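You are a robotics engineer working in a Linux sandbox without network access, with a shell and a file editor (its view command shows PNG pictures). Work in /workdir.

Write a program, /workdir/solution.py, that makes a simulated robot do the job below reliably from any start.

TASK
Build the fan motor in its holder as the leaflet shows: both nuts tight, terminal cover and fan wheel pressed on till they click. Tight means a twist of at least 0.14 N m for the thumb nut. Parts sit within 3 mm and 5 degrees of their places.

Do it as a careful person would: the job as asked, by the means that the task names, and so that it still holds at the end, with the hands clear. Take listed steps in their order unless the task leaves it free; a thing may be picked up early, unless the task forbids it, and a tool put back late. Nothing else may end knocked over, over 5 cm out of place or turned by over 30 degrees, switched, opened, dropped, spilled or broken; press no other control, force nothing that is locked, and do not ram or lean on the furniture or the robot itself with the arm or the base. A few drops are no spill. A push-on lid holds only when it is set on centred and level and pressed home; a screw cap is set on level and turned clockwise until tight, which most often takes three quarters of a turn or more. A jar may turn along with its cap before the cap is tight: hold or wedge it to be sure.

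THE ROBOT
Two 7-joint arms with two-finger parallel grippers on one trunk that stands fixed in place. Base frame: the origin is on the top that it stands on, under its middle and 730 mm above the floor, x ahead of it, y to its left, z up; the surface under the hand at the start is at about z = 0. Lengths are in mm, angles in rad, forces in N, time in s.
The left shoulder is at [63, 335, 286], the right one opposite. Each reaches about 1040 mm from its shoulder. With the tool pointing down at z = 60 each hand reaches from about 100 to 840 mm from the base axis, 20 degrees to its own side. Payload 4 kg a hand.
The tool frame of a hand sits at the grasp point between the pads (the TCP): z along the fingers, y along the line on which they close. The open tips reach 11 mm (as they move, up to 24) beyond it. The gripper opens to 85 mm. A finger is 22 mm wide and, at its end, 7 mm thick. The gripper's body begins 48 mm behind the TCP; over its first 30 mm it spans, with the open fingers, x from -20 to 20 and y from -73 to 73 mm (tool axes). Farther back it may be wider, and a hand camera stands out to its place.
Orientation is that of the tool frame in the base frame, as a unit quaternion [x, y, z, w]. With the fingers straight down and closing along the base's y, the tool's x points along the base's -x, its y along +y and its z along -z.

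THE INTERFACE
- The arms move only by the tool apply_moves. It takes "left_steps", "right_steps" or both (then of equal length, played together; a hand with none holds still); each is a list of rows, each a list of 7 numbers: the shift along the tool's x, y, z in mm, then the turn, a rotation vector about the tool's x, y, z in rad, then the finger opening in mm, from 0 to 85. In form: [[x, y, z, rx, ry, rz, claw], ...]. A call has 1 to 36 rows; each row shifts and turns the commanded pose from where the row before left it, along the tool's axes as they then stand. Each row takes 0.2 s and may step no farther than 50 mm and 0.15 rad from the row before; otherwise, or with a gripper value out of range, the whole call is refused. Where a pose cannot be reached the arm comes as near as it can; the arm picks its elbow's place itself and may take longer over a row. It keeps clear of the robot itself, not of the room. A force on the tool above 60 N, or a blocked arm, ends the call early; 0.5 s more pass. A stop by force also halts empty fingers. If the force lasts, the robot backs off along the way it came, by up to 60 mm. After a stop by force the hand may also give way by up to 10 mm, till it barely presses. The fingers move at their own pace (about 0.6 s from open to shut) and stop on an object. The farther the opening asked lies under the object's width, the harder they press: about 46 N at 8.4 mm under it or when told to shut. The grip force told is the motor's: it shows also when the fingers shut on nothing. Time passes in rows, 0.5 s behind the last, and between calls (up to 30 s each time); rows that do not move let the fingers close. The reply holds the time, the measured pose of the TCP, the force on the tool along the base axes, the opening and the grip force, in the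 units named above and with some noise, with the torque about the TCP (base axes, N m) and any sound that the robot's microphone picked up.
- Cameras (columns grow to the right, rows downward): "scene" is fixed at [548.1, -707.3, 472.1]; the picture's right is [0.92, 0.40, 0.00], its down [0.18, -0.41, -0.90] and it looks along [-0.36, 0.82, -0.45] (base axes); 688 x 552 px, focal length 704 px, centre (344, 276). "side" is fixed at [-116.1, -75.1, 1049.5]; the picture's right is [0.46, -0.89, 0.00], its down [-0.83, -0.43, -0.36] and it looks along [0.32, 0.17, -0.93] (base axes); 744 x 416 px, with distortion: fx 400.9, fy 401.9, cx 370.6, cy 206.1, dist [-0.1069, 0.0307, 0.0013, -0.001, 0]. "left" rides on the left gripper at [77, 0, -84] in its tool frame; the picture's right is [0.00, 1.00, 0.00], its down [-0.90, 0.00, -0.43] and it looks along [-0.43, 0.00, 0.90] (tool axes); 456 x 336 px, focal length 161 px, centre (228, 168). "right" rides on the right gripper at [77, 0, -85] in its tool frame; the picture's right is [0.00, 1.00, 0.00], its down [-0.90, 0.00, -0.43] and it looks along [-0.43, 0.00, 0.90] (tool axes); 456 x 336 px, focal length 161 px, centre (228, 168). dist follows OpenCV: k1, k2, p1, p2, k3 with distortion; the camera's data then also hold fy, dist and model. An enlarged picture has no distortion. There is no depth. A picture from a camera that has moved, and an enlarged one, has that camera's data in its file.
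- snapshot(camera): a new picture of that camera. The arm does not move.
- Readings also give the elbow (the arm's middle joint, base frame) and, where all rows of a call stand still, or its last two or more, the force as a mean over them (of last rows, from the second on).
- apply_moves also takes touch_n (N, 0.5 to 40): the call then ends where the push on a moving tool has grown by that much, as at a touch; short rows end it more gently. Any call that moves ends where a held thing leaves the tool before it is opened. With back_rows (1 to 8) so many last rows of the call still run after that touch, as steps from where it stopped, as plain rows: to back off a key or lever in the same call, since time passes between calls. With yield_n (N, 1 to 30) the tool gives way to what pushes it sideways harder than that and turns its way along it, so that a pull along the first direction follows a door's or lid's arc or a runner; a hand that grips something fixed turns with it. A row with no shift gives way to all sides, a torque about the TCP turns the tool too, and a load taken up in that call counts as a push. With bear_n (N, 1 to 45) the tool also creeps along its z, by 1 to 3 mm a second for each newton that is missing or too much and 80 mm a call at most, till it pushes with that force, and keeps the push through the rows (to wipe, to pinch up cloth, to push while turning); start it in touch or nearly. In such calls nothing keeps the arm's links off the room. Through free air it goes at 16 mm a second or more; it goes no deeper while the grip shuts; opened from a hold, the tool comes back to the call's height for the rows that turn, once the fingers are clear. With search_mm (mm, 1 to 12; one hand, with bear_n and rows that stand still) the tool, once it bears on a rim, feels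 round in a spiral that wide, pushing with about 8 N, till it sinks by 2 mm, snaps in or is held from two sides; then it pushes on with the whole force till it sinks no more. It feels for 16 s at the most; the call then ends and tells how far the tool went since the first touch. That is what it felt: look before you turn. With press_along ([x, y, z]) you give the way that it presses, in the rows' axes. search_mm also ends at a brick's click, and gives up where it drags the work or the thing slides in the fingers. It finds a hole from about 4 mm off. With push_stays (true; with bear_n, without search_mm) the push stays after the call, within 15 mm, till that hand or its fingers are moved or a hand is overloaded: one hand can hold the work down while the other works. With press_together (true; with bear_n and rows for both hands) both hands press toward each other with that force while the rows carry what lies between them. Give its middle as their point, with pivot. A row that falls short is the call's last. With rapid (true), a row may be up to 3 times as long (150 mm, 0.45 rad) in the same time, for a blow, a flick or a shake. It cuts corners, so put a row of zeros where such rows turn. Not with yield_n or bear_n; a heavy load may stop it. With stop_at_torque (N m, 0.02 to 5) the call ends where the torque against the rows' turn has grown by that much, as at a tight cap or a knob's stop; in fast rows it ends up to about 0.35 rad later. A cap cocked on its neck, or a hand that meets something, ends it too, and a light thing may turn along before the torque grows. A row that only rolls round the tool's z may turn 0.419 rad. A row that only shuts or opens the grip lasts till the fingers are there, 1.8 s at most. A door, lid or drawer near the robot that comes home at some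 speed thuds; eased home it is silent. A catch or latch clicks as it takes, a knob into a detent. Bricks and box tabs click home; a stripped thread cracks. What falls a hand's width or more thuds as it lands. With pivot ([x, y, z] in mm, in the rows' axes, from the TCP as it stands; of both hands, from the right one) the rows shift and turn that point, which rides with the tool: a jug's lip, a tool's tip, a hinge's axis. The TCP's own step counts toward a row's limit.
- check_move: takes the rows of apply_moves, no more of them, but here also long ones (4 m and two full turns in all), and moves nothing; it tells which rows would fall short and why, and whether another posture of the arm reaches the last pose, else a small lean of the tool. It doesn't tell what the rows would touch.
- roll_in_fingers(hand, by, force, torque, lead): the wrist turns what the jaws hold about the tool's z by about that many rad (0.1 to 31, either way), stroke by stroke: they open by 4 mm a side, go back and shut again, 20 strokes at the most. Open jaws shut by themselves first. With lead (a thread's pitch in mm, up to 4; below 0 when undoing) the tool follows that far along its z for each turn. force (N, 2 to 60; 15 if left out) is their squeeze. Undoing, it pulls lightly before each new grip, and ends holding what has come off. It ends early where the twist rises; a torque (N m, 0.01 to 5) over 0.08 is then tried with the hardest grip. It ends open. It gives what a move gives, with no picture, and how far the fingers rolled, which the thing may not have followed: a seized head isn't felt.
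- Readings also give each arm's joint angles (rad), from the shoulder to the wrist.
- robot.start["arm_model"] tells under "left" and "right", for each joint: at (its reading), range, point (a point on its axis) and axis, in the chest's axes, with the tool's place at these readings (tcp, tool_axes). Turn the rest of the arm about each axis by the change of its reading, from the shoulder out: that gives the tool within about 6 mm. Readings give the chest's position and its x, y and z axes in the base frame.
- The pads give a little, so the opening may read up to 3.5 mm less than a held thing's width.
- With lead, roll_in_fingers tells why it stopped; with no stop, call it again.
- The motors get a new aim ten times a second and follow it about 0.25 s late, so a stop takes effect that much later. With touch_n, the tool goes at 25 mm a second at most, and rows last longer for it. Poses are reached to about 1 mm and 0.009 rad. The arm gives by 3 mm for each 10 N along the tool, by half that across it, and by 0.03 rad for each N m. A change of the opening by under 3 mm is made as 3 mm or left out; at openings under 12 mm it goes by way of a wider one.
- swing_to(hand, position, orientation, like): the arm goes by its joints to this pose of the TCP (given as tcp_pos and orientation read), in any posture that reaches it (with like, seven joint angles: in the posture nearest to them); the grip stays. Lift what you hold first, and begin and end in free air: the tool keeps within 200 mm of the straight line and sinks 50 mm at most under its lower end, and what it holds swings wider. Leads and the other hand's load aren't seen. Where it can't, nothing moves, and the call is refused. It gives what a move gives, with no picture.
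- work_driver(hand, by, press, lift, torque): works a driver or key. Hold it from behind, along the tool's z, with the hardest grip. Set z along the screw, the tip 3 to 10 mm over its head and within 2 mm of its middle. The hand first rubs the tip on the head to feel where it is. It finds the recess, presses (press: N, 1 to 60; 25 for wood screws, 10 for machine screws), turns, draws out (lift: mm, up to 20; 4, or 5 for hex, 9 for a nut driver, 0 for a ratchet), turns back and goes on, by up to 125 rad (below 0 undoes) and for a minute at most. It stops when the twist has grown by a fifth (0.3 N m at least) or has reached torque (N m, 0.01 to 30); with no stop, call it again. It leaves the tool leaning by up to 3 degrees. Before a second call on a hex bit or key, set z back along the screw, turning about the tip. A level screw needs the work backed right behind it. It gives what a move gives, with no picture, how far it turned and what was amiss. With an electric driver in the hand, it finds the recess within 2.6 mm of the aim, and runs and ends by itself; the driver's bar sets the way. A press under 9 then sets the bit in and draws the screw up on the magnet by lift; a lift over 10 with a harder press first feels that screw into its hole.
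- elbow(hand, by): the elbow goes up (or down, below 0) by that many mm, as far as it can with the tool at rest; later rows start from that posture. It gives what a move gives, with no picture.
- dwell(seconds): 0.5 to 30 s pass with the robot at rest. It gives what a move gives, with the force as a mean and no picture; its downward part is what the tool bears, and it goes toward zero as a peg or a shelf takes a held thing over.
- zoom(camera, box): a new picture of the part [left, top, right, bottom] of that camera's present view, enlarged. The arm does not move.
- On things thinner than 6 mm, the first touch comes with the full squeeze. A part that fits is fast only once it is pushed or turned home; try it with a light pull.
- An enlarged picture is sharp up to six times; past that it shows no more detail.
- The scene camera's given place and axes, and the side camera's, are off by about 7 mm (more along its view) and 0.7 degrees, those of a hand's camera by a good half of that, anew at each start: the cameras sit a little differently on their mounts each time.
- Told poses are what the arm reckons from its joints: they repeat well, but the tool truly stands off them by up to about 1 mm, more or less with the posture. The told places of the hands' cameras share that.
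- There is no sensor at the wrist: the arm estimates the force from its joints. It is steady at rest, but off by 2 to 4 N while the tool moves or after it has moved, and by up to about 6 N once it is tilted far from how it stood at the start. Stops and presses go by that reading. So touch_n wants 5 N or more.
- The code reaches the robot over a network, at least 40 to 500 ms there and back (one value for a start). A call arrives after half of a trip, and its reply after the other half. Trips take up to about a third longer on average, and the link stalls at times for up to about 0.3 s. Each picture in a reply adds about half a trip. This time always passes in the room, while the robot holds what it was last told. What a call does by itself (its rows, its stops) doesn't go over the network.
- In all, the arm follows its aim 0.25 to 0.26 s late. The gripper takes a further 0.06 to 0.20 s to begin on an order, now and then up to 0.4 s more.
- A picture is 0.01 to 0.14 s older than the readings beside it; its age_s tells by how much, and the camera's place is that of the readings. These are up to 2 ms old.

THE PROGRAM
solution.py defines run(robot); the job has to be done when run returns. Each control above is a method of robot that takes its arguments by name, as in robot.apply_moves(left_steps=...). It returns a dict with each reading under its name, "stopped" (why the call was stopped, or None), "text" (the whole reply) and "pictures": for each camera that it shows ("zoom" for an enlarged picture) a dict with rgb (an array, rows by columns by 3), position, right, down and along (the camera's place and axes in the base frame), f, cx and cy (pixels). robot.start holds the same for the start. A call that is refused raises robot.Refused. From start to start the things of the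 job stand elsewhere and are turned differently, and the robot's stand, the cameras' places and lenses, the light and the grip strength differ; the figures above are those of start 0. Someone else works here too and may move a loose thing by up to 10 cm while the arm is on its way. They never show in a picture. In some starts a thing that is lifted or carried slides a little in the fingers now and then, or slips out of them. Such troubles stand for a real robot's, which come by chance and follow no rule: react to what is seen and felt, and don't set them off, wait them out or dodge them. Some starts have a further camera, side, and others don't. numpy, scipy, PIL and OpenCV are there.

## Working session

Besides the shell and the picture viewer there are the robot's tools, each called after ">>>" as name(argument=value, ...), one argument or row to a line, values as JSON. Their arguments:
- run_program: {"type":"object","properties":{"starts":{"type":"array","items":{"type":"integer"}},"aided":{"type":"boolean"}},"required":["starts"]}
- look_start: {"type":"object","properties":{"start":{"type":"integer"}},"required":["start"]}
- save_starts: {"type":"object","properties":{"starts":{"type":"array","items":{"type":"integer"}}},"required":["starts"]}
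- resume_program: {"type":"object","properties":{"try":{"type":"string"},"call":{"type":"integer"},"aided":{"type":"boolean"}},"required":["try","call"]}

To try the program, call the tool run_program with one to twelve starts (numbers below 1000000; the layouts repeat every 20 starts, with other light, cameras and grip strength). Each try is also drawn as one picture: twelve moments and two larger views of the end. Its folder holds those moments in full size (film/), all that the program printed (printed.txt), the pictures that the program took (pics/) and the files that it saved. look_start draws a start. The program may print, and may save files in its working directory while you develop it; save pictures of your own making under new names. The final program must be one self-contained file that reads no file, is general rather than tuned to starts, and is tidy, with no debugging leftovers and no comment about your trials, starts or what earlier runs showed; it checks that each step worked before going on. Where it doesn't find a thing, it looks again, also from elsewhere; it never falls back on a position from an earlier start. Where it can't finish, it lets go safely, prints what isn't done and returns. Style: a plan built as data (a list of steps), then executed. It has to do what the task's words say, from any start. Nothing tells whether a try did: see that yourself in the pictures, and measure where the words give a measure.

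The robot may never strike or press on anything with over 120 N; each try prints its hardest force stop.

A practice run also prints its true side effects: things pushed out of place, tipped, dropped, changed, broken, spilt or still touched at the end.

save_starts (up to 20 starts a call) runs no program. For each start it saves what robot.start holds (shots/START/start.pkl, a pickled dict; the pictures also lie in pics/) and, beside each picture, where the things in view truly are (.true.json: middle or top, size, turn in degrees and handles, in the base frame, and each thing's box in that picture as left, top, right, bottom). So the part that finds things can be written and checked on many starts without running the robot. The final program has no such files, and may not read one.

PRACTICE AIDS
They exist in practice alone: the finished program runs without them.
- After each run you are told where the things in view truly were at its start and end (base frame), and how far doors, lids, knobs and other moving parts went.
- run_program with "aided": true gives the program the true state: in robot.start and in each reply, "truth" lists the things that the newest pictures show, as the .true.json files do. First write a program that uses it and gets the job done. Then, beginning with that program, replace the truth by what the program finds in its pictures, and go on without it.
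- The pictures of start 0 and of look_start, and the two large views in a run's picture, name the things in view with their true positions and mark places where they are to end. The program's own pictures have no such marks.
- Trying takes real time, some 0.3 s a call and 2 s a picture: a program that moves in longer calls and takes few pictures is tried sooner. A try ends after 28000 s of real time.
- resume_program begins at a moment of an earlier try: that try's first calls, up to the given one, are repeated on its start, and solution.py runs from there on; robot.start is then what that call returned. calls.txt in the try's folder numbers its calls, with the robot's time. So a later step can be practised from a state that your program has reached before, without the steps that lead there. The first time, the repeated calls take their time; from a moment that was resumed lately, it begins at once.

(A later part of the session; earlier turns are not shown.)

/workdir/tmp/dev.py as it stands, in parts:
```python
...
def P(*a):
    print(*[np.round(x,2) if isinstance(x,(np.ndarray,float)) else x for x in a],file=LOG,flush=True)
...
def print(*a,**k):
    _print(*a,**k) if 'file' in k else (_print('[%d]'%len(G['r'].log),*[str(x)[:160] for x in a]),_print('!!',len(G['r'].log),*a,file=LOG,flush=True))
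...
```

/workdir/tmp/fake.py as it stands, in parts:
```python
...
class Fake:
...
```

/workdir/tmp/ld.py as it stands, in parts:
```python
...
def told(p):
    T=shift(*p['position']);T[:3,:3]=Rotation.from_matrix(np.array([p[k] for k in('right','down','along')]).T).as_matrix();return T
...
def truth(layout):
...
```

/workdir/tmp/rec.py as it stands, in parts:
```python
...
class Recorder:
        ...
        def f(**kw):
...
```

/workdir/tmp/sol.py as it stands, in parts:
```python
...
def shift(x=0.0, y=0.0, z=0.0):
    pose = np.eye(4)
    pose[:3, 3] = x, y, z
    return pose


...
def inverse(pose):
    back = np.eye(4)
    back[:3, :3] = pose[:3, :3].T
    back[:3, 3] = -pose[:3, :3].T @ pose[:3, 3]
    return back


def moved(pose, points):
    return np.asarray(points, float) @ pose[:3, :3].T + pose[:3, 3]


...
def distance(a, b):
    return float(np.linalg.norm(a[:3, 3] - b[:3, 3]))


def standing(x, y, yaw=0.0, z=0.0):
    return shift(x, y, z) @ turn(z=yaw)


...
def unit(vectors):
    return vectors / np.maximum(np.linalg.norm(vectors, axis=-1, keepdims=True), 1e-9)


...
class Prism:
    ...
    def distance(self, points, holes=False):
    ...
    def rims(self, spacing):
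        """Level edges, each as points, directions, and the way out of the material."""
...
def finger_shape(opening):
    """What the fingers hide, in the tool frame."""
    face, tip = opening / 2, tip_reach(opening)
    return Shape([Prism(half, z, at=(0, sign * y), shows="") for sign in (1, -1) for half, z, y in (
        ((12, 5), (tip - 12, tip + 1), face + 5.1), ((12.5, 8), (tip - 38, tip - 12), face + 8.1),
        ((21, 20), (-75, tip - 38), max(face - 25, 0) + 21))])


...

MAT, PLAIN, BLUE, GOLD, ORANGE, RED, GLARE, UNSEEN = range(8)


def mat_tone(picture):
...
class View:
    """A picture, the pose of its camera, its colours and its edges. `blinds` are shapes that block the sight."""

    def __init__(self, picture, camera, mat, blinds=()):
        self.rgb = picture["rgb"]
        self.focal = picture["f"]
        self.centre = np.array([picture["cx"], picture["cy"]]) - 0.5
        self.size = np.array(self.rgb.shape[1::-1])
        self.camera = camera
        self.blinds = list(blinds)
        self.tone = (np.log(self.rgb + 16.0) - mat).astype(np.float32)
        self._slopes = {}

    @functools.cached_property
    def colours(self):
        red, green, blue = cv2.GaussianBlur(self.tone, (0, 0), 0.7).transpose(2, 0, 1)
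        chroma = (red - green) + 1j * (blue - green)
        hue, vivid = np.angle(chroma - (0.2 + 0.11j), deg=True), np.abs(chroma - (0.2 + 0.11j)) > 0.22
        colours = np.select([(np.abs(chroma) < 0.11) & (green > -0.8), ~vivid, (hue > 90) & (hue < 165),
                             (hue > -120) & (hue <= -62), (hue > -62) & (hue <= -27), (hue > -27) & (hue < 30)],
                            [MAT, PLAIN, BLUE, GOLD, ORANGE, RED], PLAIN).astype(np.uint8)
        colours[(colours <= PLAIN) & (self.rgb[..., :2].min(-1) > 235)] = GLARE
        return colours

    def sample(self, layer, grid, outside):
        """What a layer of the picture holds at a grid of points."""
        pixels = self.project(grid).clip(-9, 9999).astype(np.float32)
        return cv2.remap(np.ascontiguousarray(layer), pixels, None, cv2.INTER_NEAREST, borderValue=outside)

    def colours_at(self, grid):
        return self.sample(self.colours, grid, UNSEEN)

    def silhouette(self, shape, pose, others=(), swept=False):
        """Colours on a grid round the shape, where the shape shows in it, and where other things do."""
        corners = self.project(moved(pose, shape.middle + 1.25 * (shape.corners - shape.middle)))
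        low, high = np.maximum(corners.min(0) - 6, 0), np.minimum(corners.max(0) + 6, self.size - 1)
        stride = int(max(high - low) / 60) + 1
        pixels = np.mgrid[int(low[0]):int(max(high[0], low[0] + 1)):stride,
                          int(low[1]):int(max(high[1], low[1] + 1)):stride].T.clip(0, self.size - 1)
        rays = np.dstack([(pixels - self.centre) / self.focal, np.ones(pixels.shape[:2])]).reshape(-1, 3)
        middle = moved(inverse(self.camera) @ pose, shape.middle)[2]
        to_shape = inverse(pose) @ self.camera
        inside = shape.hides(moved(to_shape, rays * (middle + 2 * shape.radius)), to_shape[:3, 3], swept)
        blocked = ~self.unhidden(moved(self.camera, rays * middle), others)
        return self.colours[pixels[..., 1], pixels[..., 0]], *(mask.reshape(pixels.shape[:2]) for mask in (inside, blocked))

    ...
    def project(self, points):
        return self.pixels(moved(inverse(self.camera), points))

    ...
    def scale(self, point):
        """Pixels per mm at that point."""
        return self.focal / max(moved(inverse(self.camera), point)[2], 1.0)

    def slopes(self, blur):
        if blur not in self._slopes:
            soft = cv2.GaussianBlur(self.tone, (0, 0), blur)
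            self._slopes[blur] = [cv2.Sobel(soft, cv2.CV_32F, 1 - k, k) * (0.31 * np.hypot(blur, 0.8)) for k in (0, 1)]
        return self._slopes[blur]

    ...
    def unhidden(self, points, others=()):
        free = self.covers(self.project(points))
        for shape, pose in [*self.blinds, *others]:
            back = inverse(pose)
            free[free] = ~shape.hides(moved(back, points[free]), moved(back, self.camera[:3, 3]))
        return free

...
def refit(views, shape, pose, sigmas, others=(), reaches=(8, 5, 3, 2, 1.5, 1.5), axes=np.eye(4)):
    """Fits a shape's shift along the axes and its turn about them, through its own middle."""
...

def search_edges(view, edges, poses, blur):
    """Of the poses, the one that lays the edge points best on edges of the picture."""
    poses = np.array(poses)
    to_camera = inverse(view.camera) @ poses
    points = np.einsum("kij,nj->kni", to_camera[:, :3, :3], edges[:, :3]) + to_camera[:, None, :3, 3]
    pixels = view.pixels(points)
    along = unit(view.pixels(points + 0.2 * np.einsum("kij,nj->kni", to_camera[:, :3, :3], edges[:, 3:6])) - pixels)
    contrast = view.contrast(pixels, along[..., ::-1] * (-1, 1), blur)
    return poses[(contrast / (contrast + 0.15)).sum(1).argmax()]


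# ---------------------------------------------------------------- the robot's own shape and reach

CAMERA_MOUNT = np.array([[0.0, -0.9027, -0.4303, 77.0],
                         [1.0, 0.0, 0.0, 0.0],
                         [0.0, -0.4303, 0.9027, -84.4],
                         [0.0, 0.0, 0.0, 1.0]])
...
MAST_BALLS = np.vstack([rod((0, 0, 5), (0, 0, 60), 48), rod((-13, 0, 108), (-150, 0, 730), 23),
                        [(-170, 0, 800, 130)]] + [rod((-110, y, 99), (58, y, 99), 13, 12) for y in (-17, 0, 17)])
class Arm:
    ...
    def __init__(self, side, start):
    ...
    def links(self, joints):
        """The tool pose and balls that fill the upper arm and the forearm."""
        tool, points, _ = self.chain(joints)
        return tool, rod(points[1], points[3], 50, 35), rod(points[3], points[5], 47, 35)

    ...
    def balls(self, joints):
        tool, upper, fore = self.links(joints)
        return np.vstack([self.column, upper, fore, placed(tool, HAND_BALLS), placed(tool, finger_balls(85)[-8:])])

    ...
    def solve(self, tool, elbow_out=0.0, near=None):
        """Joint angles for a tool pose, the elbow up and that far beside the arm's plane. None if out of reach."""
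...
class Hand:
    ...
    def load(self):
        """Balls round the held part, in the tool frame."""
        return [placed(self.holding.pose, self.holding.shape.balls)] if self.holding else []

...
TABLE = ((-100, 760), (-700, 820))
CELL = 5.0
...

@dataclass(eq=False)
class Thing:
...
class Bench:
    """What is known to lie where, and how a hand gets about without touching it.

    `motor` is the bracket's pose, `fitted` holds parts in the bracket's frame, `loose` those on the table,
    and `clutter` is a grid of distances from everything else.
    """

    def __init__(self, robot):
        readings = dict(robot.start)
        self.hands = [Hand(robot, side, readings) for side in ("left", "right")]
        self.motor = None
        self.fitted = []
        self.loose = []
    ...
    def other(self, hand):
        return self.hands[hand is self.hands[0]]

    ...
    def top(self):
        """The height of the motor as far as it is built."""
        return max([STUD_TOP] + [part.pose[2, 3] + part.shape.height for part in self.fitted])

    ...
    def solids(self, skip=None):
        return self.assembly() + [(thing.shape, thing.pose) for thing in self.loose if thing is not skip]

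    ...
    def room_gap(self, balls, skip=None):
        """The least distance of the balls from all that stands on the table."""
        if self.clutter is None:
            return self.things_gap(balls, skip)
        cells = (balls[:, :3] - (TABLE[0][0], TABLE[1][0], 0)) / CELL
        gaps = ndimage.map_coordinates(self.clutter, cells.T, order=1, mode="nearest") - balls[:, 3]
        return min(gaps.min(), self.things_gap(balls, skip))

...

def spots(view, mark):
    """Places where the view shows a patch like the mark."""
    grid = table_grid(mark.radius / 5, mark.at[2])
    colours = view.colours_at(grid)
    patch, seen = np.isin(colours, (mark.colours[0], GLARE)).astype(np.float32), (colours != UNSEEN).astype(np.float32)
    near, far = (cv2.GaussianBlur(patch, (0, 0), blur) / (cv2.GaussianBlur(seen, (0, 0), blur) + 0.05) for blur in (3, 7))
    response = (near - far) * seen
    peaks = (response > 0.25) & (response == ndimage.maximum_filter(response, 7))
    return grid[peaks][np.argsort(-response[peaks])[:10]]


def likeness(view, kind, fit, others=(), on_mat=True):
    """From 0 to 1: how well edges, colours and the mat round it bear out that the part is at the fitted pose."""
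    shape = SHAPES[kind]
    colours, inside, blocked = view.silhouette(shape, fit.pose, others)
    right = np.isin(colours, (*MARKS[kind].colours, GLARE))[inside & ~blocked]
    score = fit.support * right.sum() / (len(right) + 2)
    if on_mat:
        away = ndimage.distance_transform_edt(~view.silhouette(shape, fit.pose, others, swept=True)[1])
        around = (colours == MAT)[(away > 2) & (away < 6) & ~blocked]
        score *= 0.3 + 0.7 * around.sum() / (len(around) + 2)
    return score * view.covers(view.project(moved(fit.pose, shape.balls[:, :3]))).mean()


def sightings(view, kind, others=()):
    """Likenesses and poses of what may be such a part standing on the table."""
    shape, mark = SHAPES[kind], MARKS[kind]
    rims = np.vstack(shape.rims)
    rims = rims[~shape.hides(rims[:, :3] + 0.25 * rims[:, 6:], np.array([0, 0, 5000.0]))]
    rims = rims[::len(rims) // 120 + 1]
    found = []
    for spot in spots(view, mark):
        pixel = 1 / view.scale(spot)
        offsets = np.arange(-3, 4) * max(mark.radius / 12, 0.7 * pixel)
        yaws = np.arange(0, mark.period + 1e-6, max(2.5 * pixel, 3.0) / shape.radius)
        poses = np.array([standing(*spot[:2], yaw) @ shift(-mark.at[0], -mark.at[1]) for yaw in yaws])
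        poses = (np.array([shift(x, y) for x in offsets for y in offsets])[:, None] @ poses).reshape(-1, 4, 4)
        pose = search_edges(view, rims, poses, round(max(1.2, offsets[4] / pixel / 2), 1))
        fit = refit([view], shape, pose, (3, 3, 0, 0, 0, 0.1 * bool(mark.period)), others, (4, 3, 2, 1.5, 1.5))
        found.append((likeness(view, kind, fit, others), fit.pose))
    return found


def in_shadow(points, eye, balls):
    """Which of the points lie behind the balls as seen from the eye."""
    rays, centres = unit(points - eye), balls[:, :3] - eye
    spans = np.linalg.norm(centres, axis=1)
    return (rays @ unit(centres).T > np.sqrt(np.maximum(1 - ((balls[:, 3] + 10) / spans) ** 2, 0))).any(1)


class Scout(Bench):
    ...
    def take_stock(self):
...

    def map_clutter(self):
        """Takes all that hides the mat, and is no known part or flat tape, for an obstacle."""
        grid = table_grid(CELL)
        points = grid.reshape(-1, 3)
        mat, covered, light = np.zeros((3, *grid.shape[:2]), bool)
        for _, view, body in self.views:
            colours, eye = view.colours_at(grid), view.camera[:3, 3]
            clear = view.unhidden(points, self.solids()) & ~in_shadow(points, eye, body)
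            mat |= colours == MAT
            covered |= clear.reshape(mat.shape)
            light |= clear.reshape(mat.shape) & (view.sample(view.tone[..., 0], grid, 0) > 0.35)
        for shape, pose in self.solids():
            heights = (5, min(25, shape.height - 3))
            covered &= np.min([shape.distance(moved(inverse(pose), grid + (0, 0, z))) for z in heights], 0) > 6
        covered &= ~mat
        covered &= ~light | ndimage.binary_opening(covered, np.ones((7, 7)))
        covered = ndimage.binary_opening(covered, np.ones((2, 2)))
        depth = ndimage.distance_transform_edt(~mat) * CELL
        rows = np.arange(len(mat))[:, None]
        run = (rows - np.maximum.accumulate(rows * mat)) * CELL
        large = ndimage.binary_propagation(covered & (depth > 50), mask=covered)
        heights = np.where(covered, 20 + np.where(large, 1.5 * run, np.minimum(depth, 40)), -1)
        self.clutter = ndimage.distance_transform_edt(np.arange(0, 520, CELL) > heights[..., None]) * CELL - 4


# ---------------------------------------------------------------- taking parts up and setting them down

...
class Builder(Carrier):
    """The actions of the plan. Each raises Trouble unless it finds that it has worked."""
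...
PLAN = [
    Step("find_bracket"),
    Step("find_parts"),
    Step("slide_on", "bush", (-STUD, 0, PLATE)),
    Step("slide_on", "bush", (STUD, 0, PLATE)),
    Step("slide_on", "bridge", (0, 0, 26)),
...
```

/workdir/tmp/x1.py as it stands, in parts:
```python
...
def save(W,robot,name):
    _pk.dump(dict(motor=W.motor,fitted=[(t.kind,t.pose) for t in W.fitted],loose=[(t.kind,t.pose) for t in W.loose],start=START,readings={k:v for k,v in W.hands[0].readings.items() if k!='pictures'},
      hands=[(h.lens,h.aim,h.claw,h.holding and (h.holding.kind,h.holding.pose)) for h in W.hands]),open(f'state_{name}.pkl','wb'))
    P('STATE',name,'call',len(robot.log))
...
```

View /workdir/tmp/m.png

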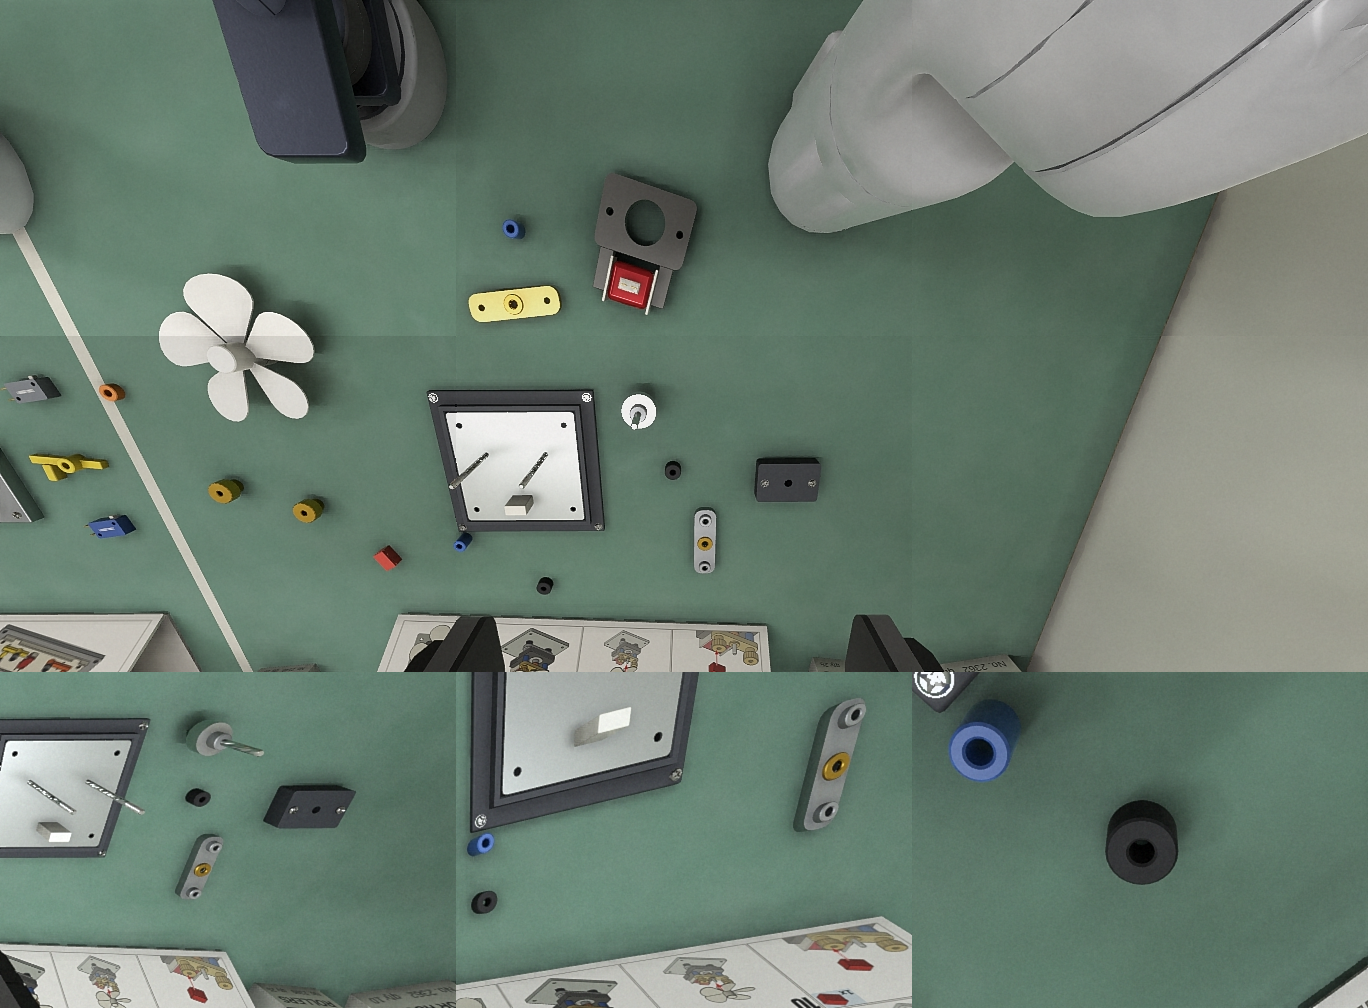

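```bash
cd /workdir && python - <<'E'
p='src/c_vision.py'; s=open(p).read()
i=s.index('    def __init__(self, picture, camera, mat'); j=s.index('    def silhouette(')
s=s[:i]+'''    def __init__(self, picture, camera, mat, blinds=()):
        self.rgb = picture["rgb"]
        self.focal = picture["f"]
        self.centre = np.array([picture["cx"], picture["cy"]]) - 0.5
        self.size = np.array(self.rgb.shape[1::-1])
        self.camera = camera
        self.mat = mat
        self.blinds = list(blinds)
        self._slopes = {}

    def crop(self, points, margin=12):
        pixels = self.project(points)
        low = np.clip(pixels.min(0) - margin, 0, self.size - 8).astype(int)
        high = np.clip(pixels.max(0) + margin, low + 8, self.size).astype(int)
        cx, cy = self.centre + 0.5 - low
        picture = dict(rgb=self.rgb[low[1]:high[1], low[0]:high[0]], f=self.focal, cx=cx, cy=cy)
        return View(picture, self.camera, self.mat, self.blinds)

    def tone(self, blur):
        """The log colour, with the mat's as zero."""
        return cv2.GaussianBlur(np.log(self.rgb + np.float32(16)) - self.mat.astype(np.float32), (0, 0), blur)

    @functools.cached_property
    def colours(self):
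        red, green, blue = cv2.split(self.tone(0.7))
        vividness, hue = cv2.cartToPolar(red - green - 0.2, blue - green - 0.11, angleInDegrees=True)
        colours = np.full(hue.shape, PLAIN, np.uint8)
        for colour, low, high in ((RED, 0, 30), (BLUE, 90, 165), (GOLD, 240, 298), (ORANGE, 298, 333), (RED, 333, 361)):
            colours[(vividness > 0.22) & (hue >= low) & (hue < high)] = colour
        colours[(np.hypot(red - green, blue - green) < 0.11) & (green > -0.8)] = MAT
        colours[(colours <= PLAIN) & (self.rgb[..., :2].min(-1) > 235)] = GLARE
        return colours

    def on_table(self, layer, cell, height=0.0, outside=UNSEEN):
        """A layer of the picture, laid out on a level grid over the table: rows along x, columns along y."""
        grid = np.array([[0, cell, TABLE[0][0]], [cell, 0, TABLE[1][0]], [0, 0, height], [0, 0, 1]])
        lens = np.array([[self.focal, 0, self.centre[0]], [0, self.focal, self.centre[1]], [0, 0, 1]])
        size = [len(np.arange(*span, cell)) for span in TABLE[::-1]]
        return cv2.warpPerspective(layer, lens @ inverse(self.camera)[:3] @ grid, size, borderValue=outside,
                                   flags=cv2.INTER_NEAREST | cv2.WARP_INVERSE_MAP)

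'''+s[j:]
s=s.replace("            soft = cv2.GaussianBlur(self.tone, (0, 0), blur)\n","            soft = self.tone(blur)\n")
s=s.replace("GLARE, UNSEEN = range(8)\n","GLARE, UNSEEN = range(8)\nTABLE = ((-100, 760), (-700, 820))\n")
i=s.index('def search_edges(')
s=s[:i]+'''def search_edges(view, edges, poses, blur):
    """Of the poses, the one that lays the edge points best on edges of the picture."""
    if len(edges) == 0:
        return poses[0]
    edges, merits = edges[::len(edges) // 150 + 1], []
    both = np.vstack([edges[:, :3], edges[:, :3] + 0.2 * edges[:, 3:6]])
    for first in range(0, len(poses), 300):
        to_camera = inverse(view.camera) @ np.array(poses[first:first + 300])
        pixels, ahead = np.split(view.pixels(both @ to_camera[:, :3, :3].swapaxes(1, 2) + to_camera[:, None, :3, 3]), 2, 1)
        contrast = view.contrast(pixels, unit(ahead - pixels)[..., ::-1] * (-1, 1), blur)
        merits.append((contrast / (contrast + 0.15)).sum(1))
    return poses[np.concatenate(merits).argmax()]
'''
open(p,'w').write(s)

p='src/f_bench.py'; s=open(p).read()
i=s.index('TABLE = '); j=s.index('@dataclass(eq=False)')
s=s[:i]+'''CELL = 4.0
LEVELS = np.array([20, 28, 36, 48, *range(60, 300, 20), 340, 400, 500, 1000])
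VIAS = ((380, 170, 300), (250, 0, 200), (230, -150, 190))


'''+s[j:]
s=s.replace('''and `clutter` is a grid of distances from everything else.''','''and `clutter` holds, for each of the LEVELS, a map of distances from all else that reaches up to it.''')
s=s.replace('''        cells = (balls[:, :3] - (TABLE[0][0], TABLE[1][0], 0)) / CELL
        gaps = ndimage.map_coordinates(self.clutter, cells.T, order=1, mode="nearest") - balls[:, 3]
''','''        cells = np.clip(np.rint((balls[:, :2] - np.array(TABLE)[:, 0]) / CELL), 0, np.array(self.clutter.shape[:2]) - 1)
        level = self.clutter[tuple(cells.astype(int).T)]
        gaps = np.hypot(level, np.maximum(balls[:, 2:3] - LEVELS, 0)).min(1) - balls[:, 3] - CELL / 2
''')
open(p,'w').write(s)

p='src/g_find.py'; s=open(p).read()
i=s.index('def spots('); j=s.index('def likeness(')
s=s[:i]+'''def spots(view, mark):
    """Places where the view shows a patch like the mark, with mat near by."""
    cell = mark.radius / 4
    colours = view.on_table(view.colours, cell, mark.at[2])
    patch, seen = (colours == mark.colours[0]) | (colours == GLARE), colours != UNSEEN

    def share(mask, blur):
        return np.divide(*(cv2.GaussianBlur(layer.astype(np.float32), (0, 0), blur) + floor
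                           for layer, floor in ((mask, 0), (seen, 0.05))))

    response = (share(patch, 2.4) - share(patch, 5.6)) * seen * (share(colours == MAT, 5.6) > 0.1)
    peaks = (response > 0.25) & (response == cv2.dilate(response, np.ones((7, 7))))
    cells = np.argwhere(peaks)[np.argsort(-response[peaks])[:10]]
    return [np.array([*(index * cell + np.array(TABLE)[:, 0]), mark.at[2]]) for index in cells]


'''+s[j:]
i=s.index('    rims = rims[::len'); j=s.index('def in_shadow(')
s=s[:i]+'''    bounds = np.abs(shape.corners[:, :2] - mark.at[:2]).max() * 1.5 + 15
    found = []
    for spot in spots(view, mark):
        near = view.crop(spot + list(itertools.product((-bounds, bounds), (-bounds, bounds), (-spot[2], shape.height))))
        step = max(mark.radius / 12, 0.8)
        yaws = np.arange(0, mark.period + 1e-6, 3 / shape.radius)
        poses = np.array([standing(*spot[:2], yaw) @ shift(-mark.at[0], -mark.at[1]) for yaw in yaws])
        offsets = np.array([shift(x * step, y * step) for x in range(-3, 4) for y in range(-3, 4)])
        pose = search_edges(near, rims, (offsets[:, None] @ poses).reshape(-1, 4, 4), max(1.2, step * view.scale(spot) / 2))
        fit = refit([near], shape, pose, (3, 3, 0, 0, 0, 0.1 * bool(mark.period)), others, (4, 3, 2, 1.5, 1.5))
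        found.append((likeness(near, kind, fit, others), fit.pose))
    return found


'''+s[j:]
s=s.replace('''    return (rays @ unit(centres).T > np.sqrt(np.maximum(1 - ((balls[:, 3] + 10) / spans) ** 2, 0))).any(1)''','''    widths = np.sqrt(np.maximum(1 - ((balls[:, 3] + 10) / spans) ** 2, 0))
    return np.any([rays @ centre > width for centre, width in zip(unit(centres), widths)], 0)''')
i=s.index('    def map_clutter(')
s=s[:i]+'''    def map_clutter(self):
        """Takes all that hides the mat, and is no known part or flat tape, for an obstacle.

        Small obstacles are taken to be low, and large ones to rise steeply away from the robot.
        """
        layers = [view.on_table(view.colours, CELL) for _, view, _ in self.views]
        mat = np.any([colours == MAT for colours in layers], 0)
        points = np.pad(np.argwhere(~mat) * CELL + np.array(TABLE)[:, 0], ((0, 0), (0, 1)))
        covered, light = np.zeros((2, *mat.shape), bool)
        for (_, view, body), colours in zip(self.views, layers):
            clear = view.unhidden(points, self.solids()) & ~in_shadow(points, view.camera[:3, 3], body)
            red = view.on_table(view.rgb[..., 0].copy(), CELL, outside=0)
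            covered[~mat] |= clear
            light[~mat] |= clear & (red[~mat] > 1.3 * np.median(red[colours == MAT]))
        for (shape, pose), height in itertools.product(self.solids(), (5, 25)):
            covered[~mat] &= shape.distance(moved(inverse(pose), points + (0, 0, height))) > 6
        covered &= ~light | ndimage.binary_opening(covered, np.ones((8, 8)))
        covered = ndimage.binary_opening(covered, np.ones((2, 2)))
        depth = ndimage.distance_transform_edt(~mat) * CELL
        rows = np.arange(len(mat))[:, None]
        run = (rows - np.maximum.accumulate(rows * mat)) * CELL
        large = ndimage.binary_propagation(covered & (depth > 50), mask=covered)
        heights = covered * (20 + np.where(large, 1.5 * run, np.minimum(depth, 40)))
        self.clutter = np.dstack([cv2.distanceTransform((heights <= level).astype(np.uint8), cv2.DIST_L2, 5).clip(0, 99) * CELL
                                  for level in (0, *LEVELS[:-1])])
'''
open(p,'w').write(s)
E
python build.py; cat > tmp/mem.py <<'E'
import sys,resource,time; sys.path.insert(0,'/workdir/tmp')
from ld import *
from fake import Fake
import sol
def pics(run): return sorted(glob.glob(run+'/pics/*_zoom.json'),key=lambda f:int(f.split('/')[-1].split('_')[0]))
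def pic(f):
    j=json.load(open(f)); j['rgb']=cv2.imread(f[:-5]+'.png')[:,:,::-1].copy(); return j
if __name__=='__main__':
  for L,m in ((15,(289,61)),(16,(289,10)),(19,(339,60)),(14,(339,10))):
    F=pics(f'runs/016_start{L}'); B=Builder(Fake(pickle.load(open(f'shots/{L}/start.pkl','rb'))),[s.kind for s in PLAN if s.action=='slide_on']); t=time.time()
    for n in range(4):
        T=[pic(f) for f in F[6*n:6*n+6]]; h=B.hands[n//2]
        p=dict(T[0],rgb=np.vstack([np.hstack([t['rgb'] for t in T[i:i+3]]) for i in (0,3)])); tool=told(p)@inverse(CAMERA_MOUNT)
        v=View(p,told(p),h.mat,[(finger_shape(85),tool)]); v.tool=tool; q=h.arm.solve(tool); o=B.other(h)
        B.views.append((h,v,np.vstack([MAST_BALLS,h.arm.column,*h.arm.links(q)[1:],o.arm.balls(tuple(o.park_joints))])))
    print([(round(s,2),P[:2,3].round()) for _,v,_ in B.views for s,P in sightings(v,'bracket') if s>.3])
    B.motor=standing(*m,-np.pi/2); B.take_stock(); t1=time.time(); B.map_clutter()
    T=truth(L); print(B.missing,[round(min(distance(P,t.pose) for k,P in T if k==t.kind)) for t in B.loose],resource.getrusage(0).ru_maxrss//1024,round(t1-t,1),round(time.time()-t1,1))
    np.save(f'tmp/dry/cl{L}.npy',(B.clutter==0).sum(2))
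  ims=[cv2.applyColorMap(np.clip(np.load(f'/workdir/tmp/dry/cl{L}.npy')*16,0,255).astype(np.uint8)[::-1,::-1],cv2.COLORMAP_JET) for L in (15,16,19,14)]
  last=cv2.imread(pics('runs/016_start15')[-49][:-5]+'.png')
  cv2.imwrite('/workdir/tmp/m.png',np.vstack([np.hstack(ims[:2]),np.hstack(ims[2:])]))
E
python tmp/mem.py; python - <<'E'
import glob,cv2,numpy as np,json
F=sorted(glob.glob('/workdir/runs/016_start15/pics/*_zoom.json'),key=lambda f:int(f.split('/')[-1].split('_')[0]))
ims=[cv2.imread(f[:-5]+'.png') for f in F[60:64]]
m=cv2.imread('/workdir/tmp/m.png'); top=np.hstack(ims); m=np.pad(m,((0,0),(0,top.shape[1]-m.shape[1]),(0,0)))
cv2.imwrite('/workdir/tmp/m.png',np.vstack([top,m]))
E
```

```text
[(np.float64(0.69), array([296.,  55.])), (np.float64(0.36), array([297.,  56.])), (np.float64(0.71), array([287.,  57.])), (np.float64(0.32), array([ 316., -512.])), (np.float64(0.5), array([293.,  58.]))]
Counter() [14, 9, 8, 11, 7, 8, 9, 7, 3, 9, 9, 5, 15] 142 13.0 0.4
[(np.float64(0.81), array([285.,  13.])), (np.float64(0.49), array([286.,  12.])), (np.float64(0.88), array([286.,   8.])), (np.float64(0.48), array([285.,   9.]))]
Counter() [4, 5, 3, 4, 4, 5, 4, 6, 5, 4, 3, 4, 6] 146 12.8 0.4
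[(np.float64(0.63), array([345.,  62.])), (np.float64(0.91), array([343.,  63.])), (np.float64(0.77), array([343.,  60.])), (np.float64(0.68), array([342.,  58.]))]
Counter() [7, 4, 7, 5, 4, 4, 5, 4, 4, 4, 3, 4, 5] 150 11.8 0.4
[(np.float64(0.9), array([337.,  12.])), (np.float64(0.36), array([334.,  13.])), (np.float64(0.75), array([339.,  19.])), (np.float64(0.31), array([335.,  18.]))]
Counter() [1, 8, 5, 6, 1, 6, 4, 10, 1, 10, 1, 3, 1] 151 13.1 0.4
```

View /workdir/tmp/m.png

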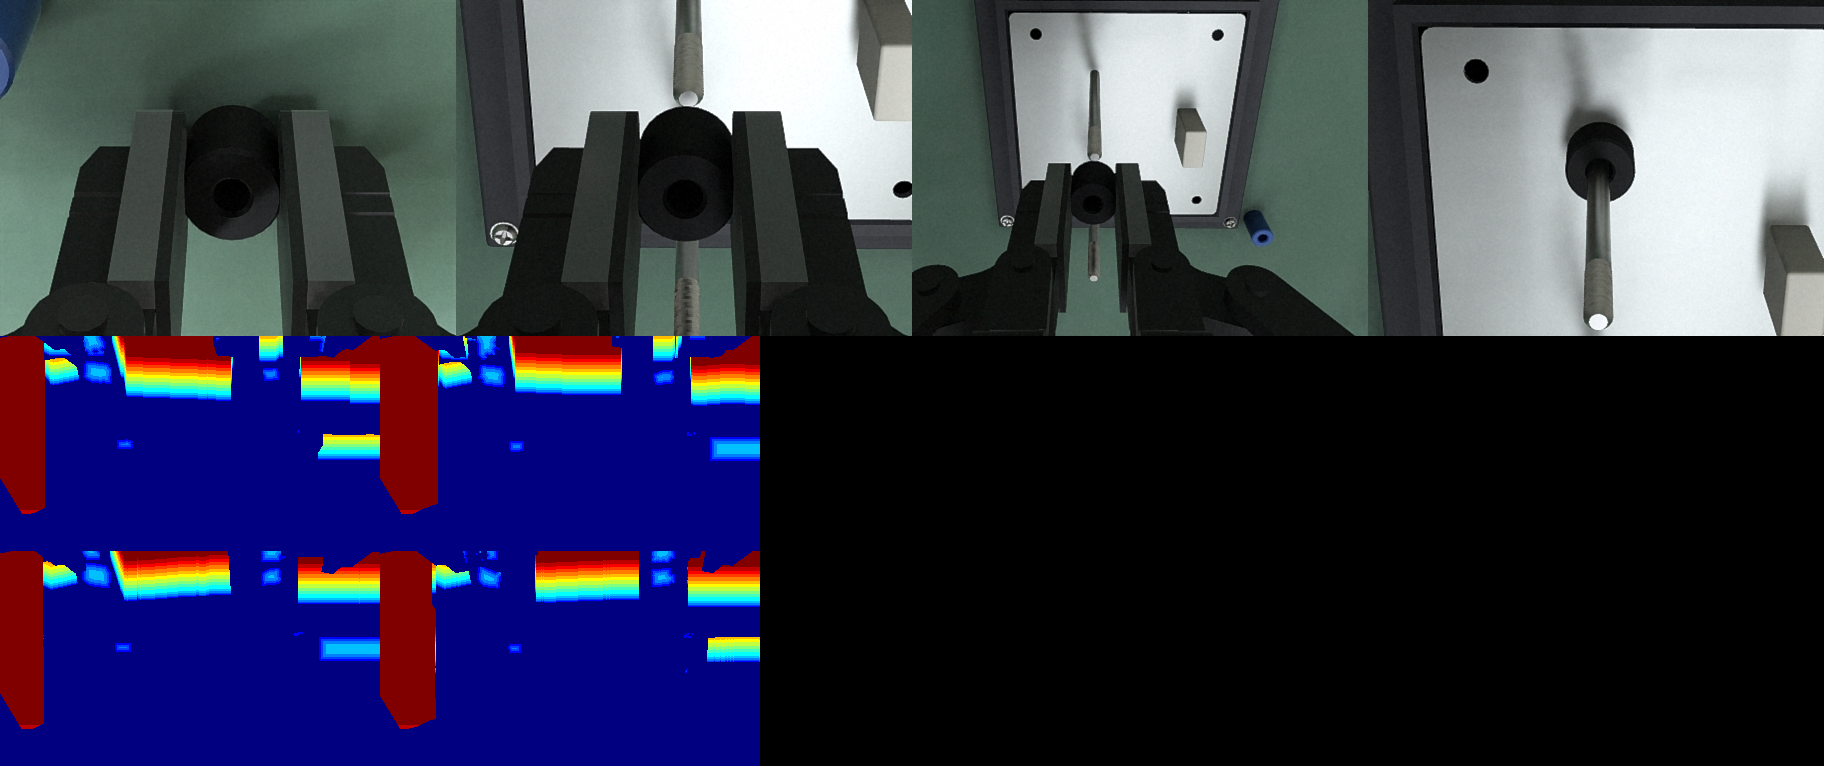

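```bash
cd /workdir && ls && wc -l src/*.py
```

```text
build.py
pics
runs
shots
solution.py
src
start0
tmp
   73 src/a_geometry.py
  178 src/b_shapes.py
  203 src/c_vision.py
  127 src/d_arms.py
  130 src/e_hands.py
  150 src/f_bench.py
  202 src/g_find.py
  194 src/h_work.py
  274 src/i_build.py
 1531 total
```

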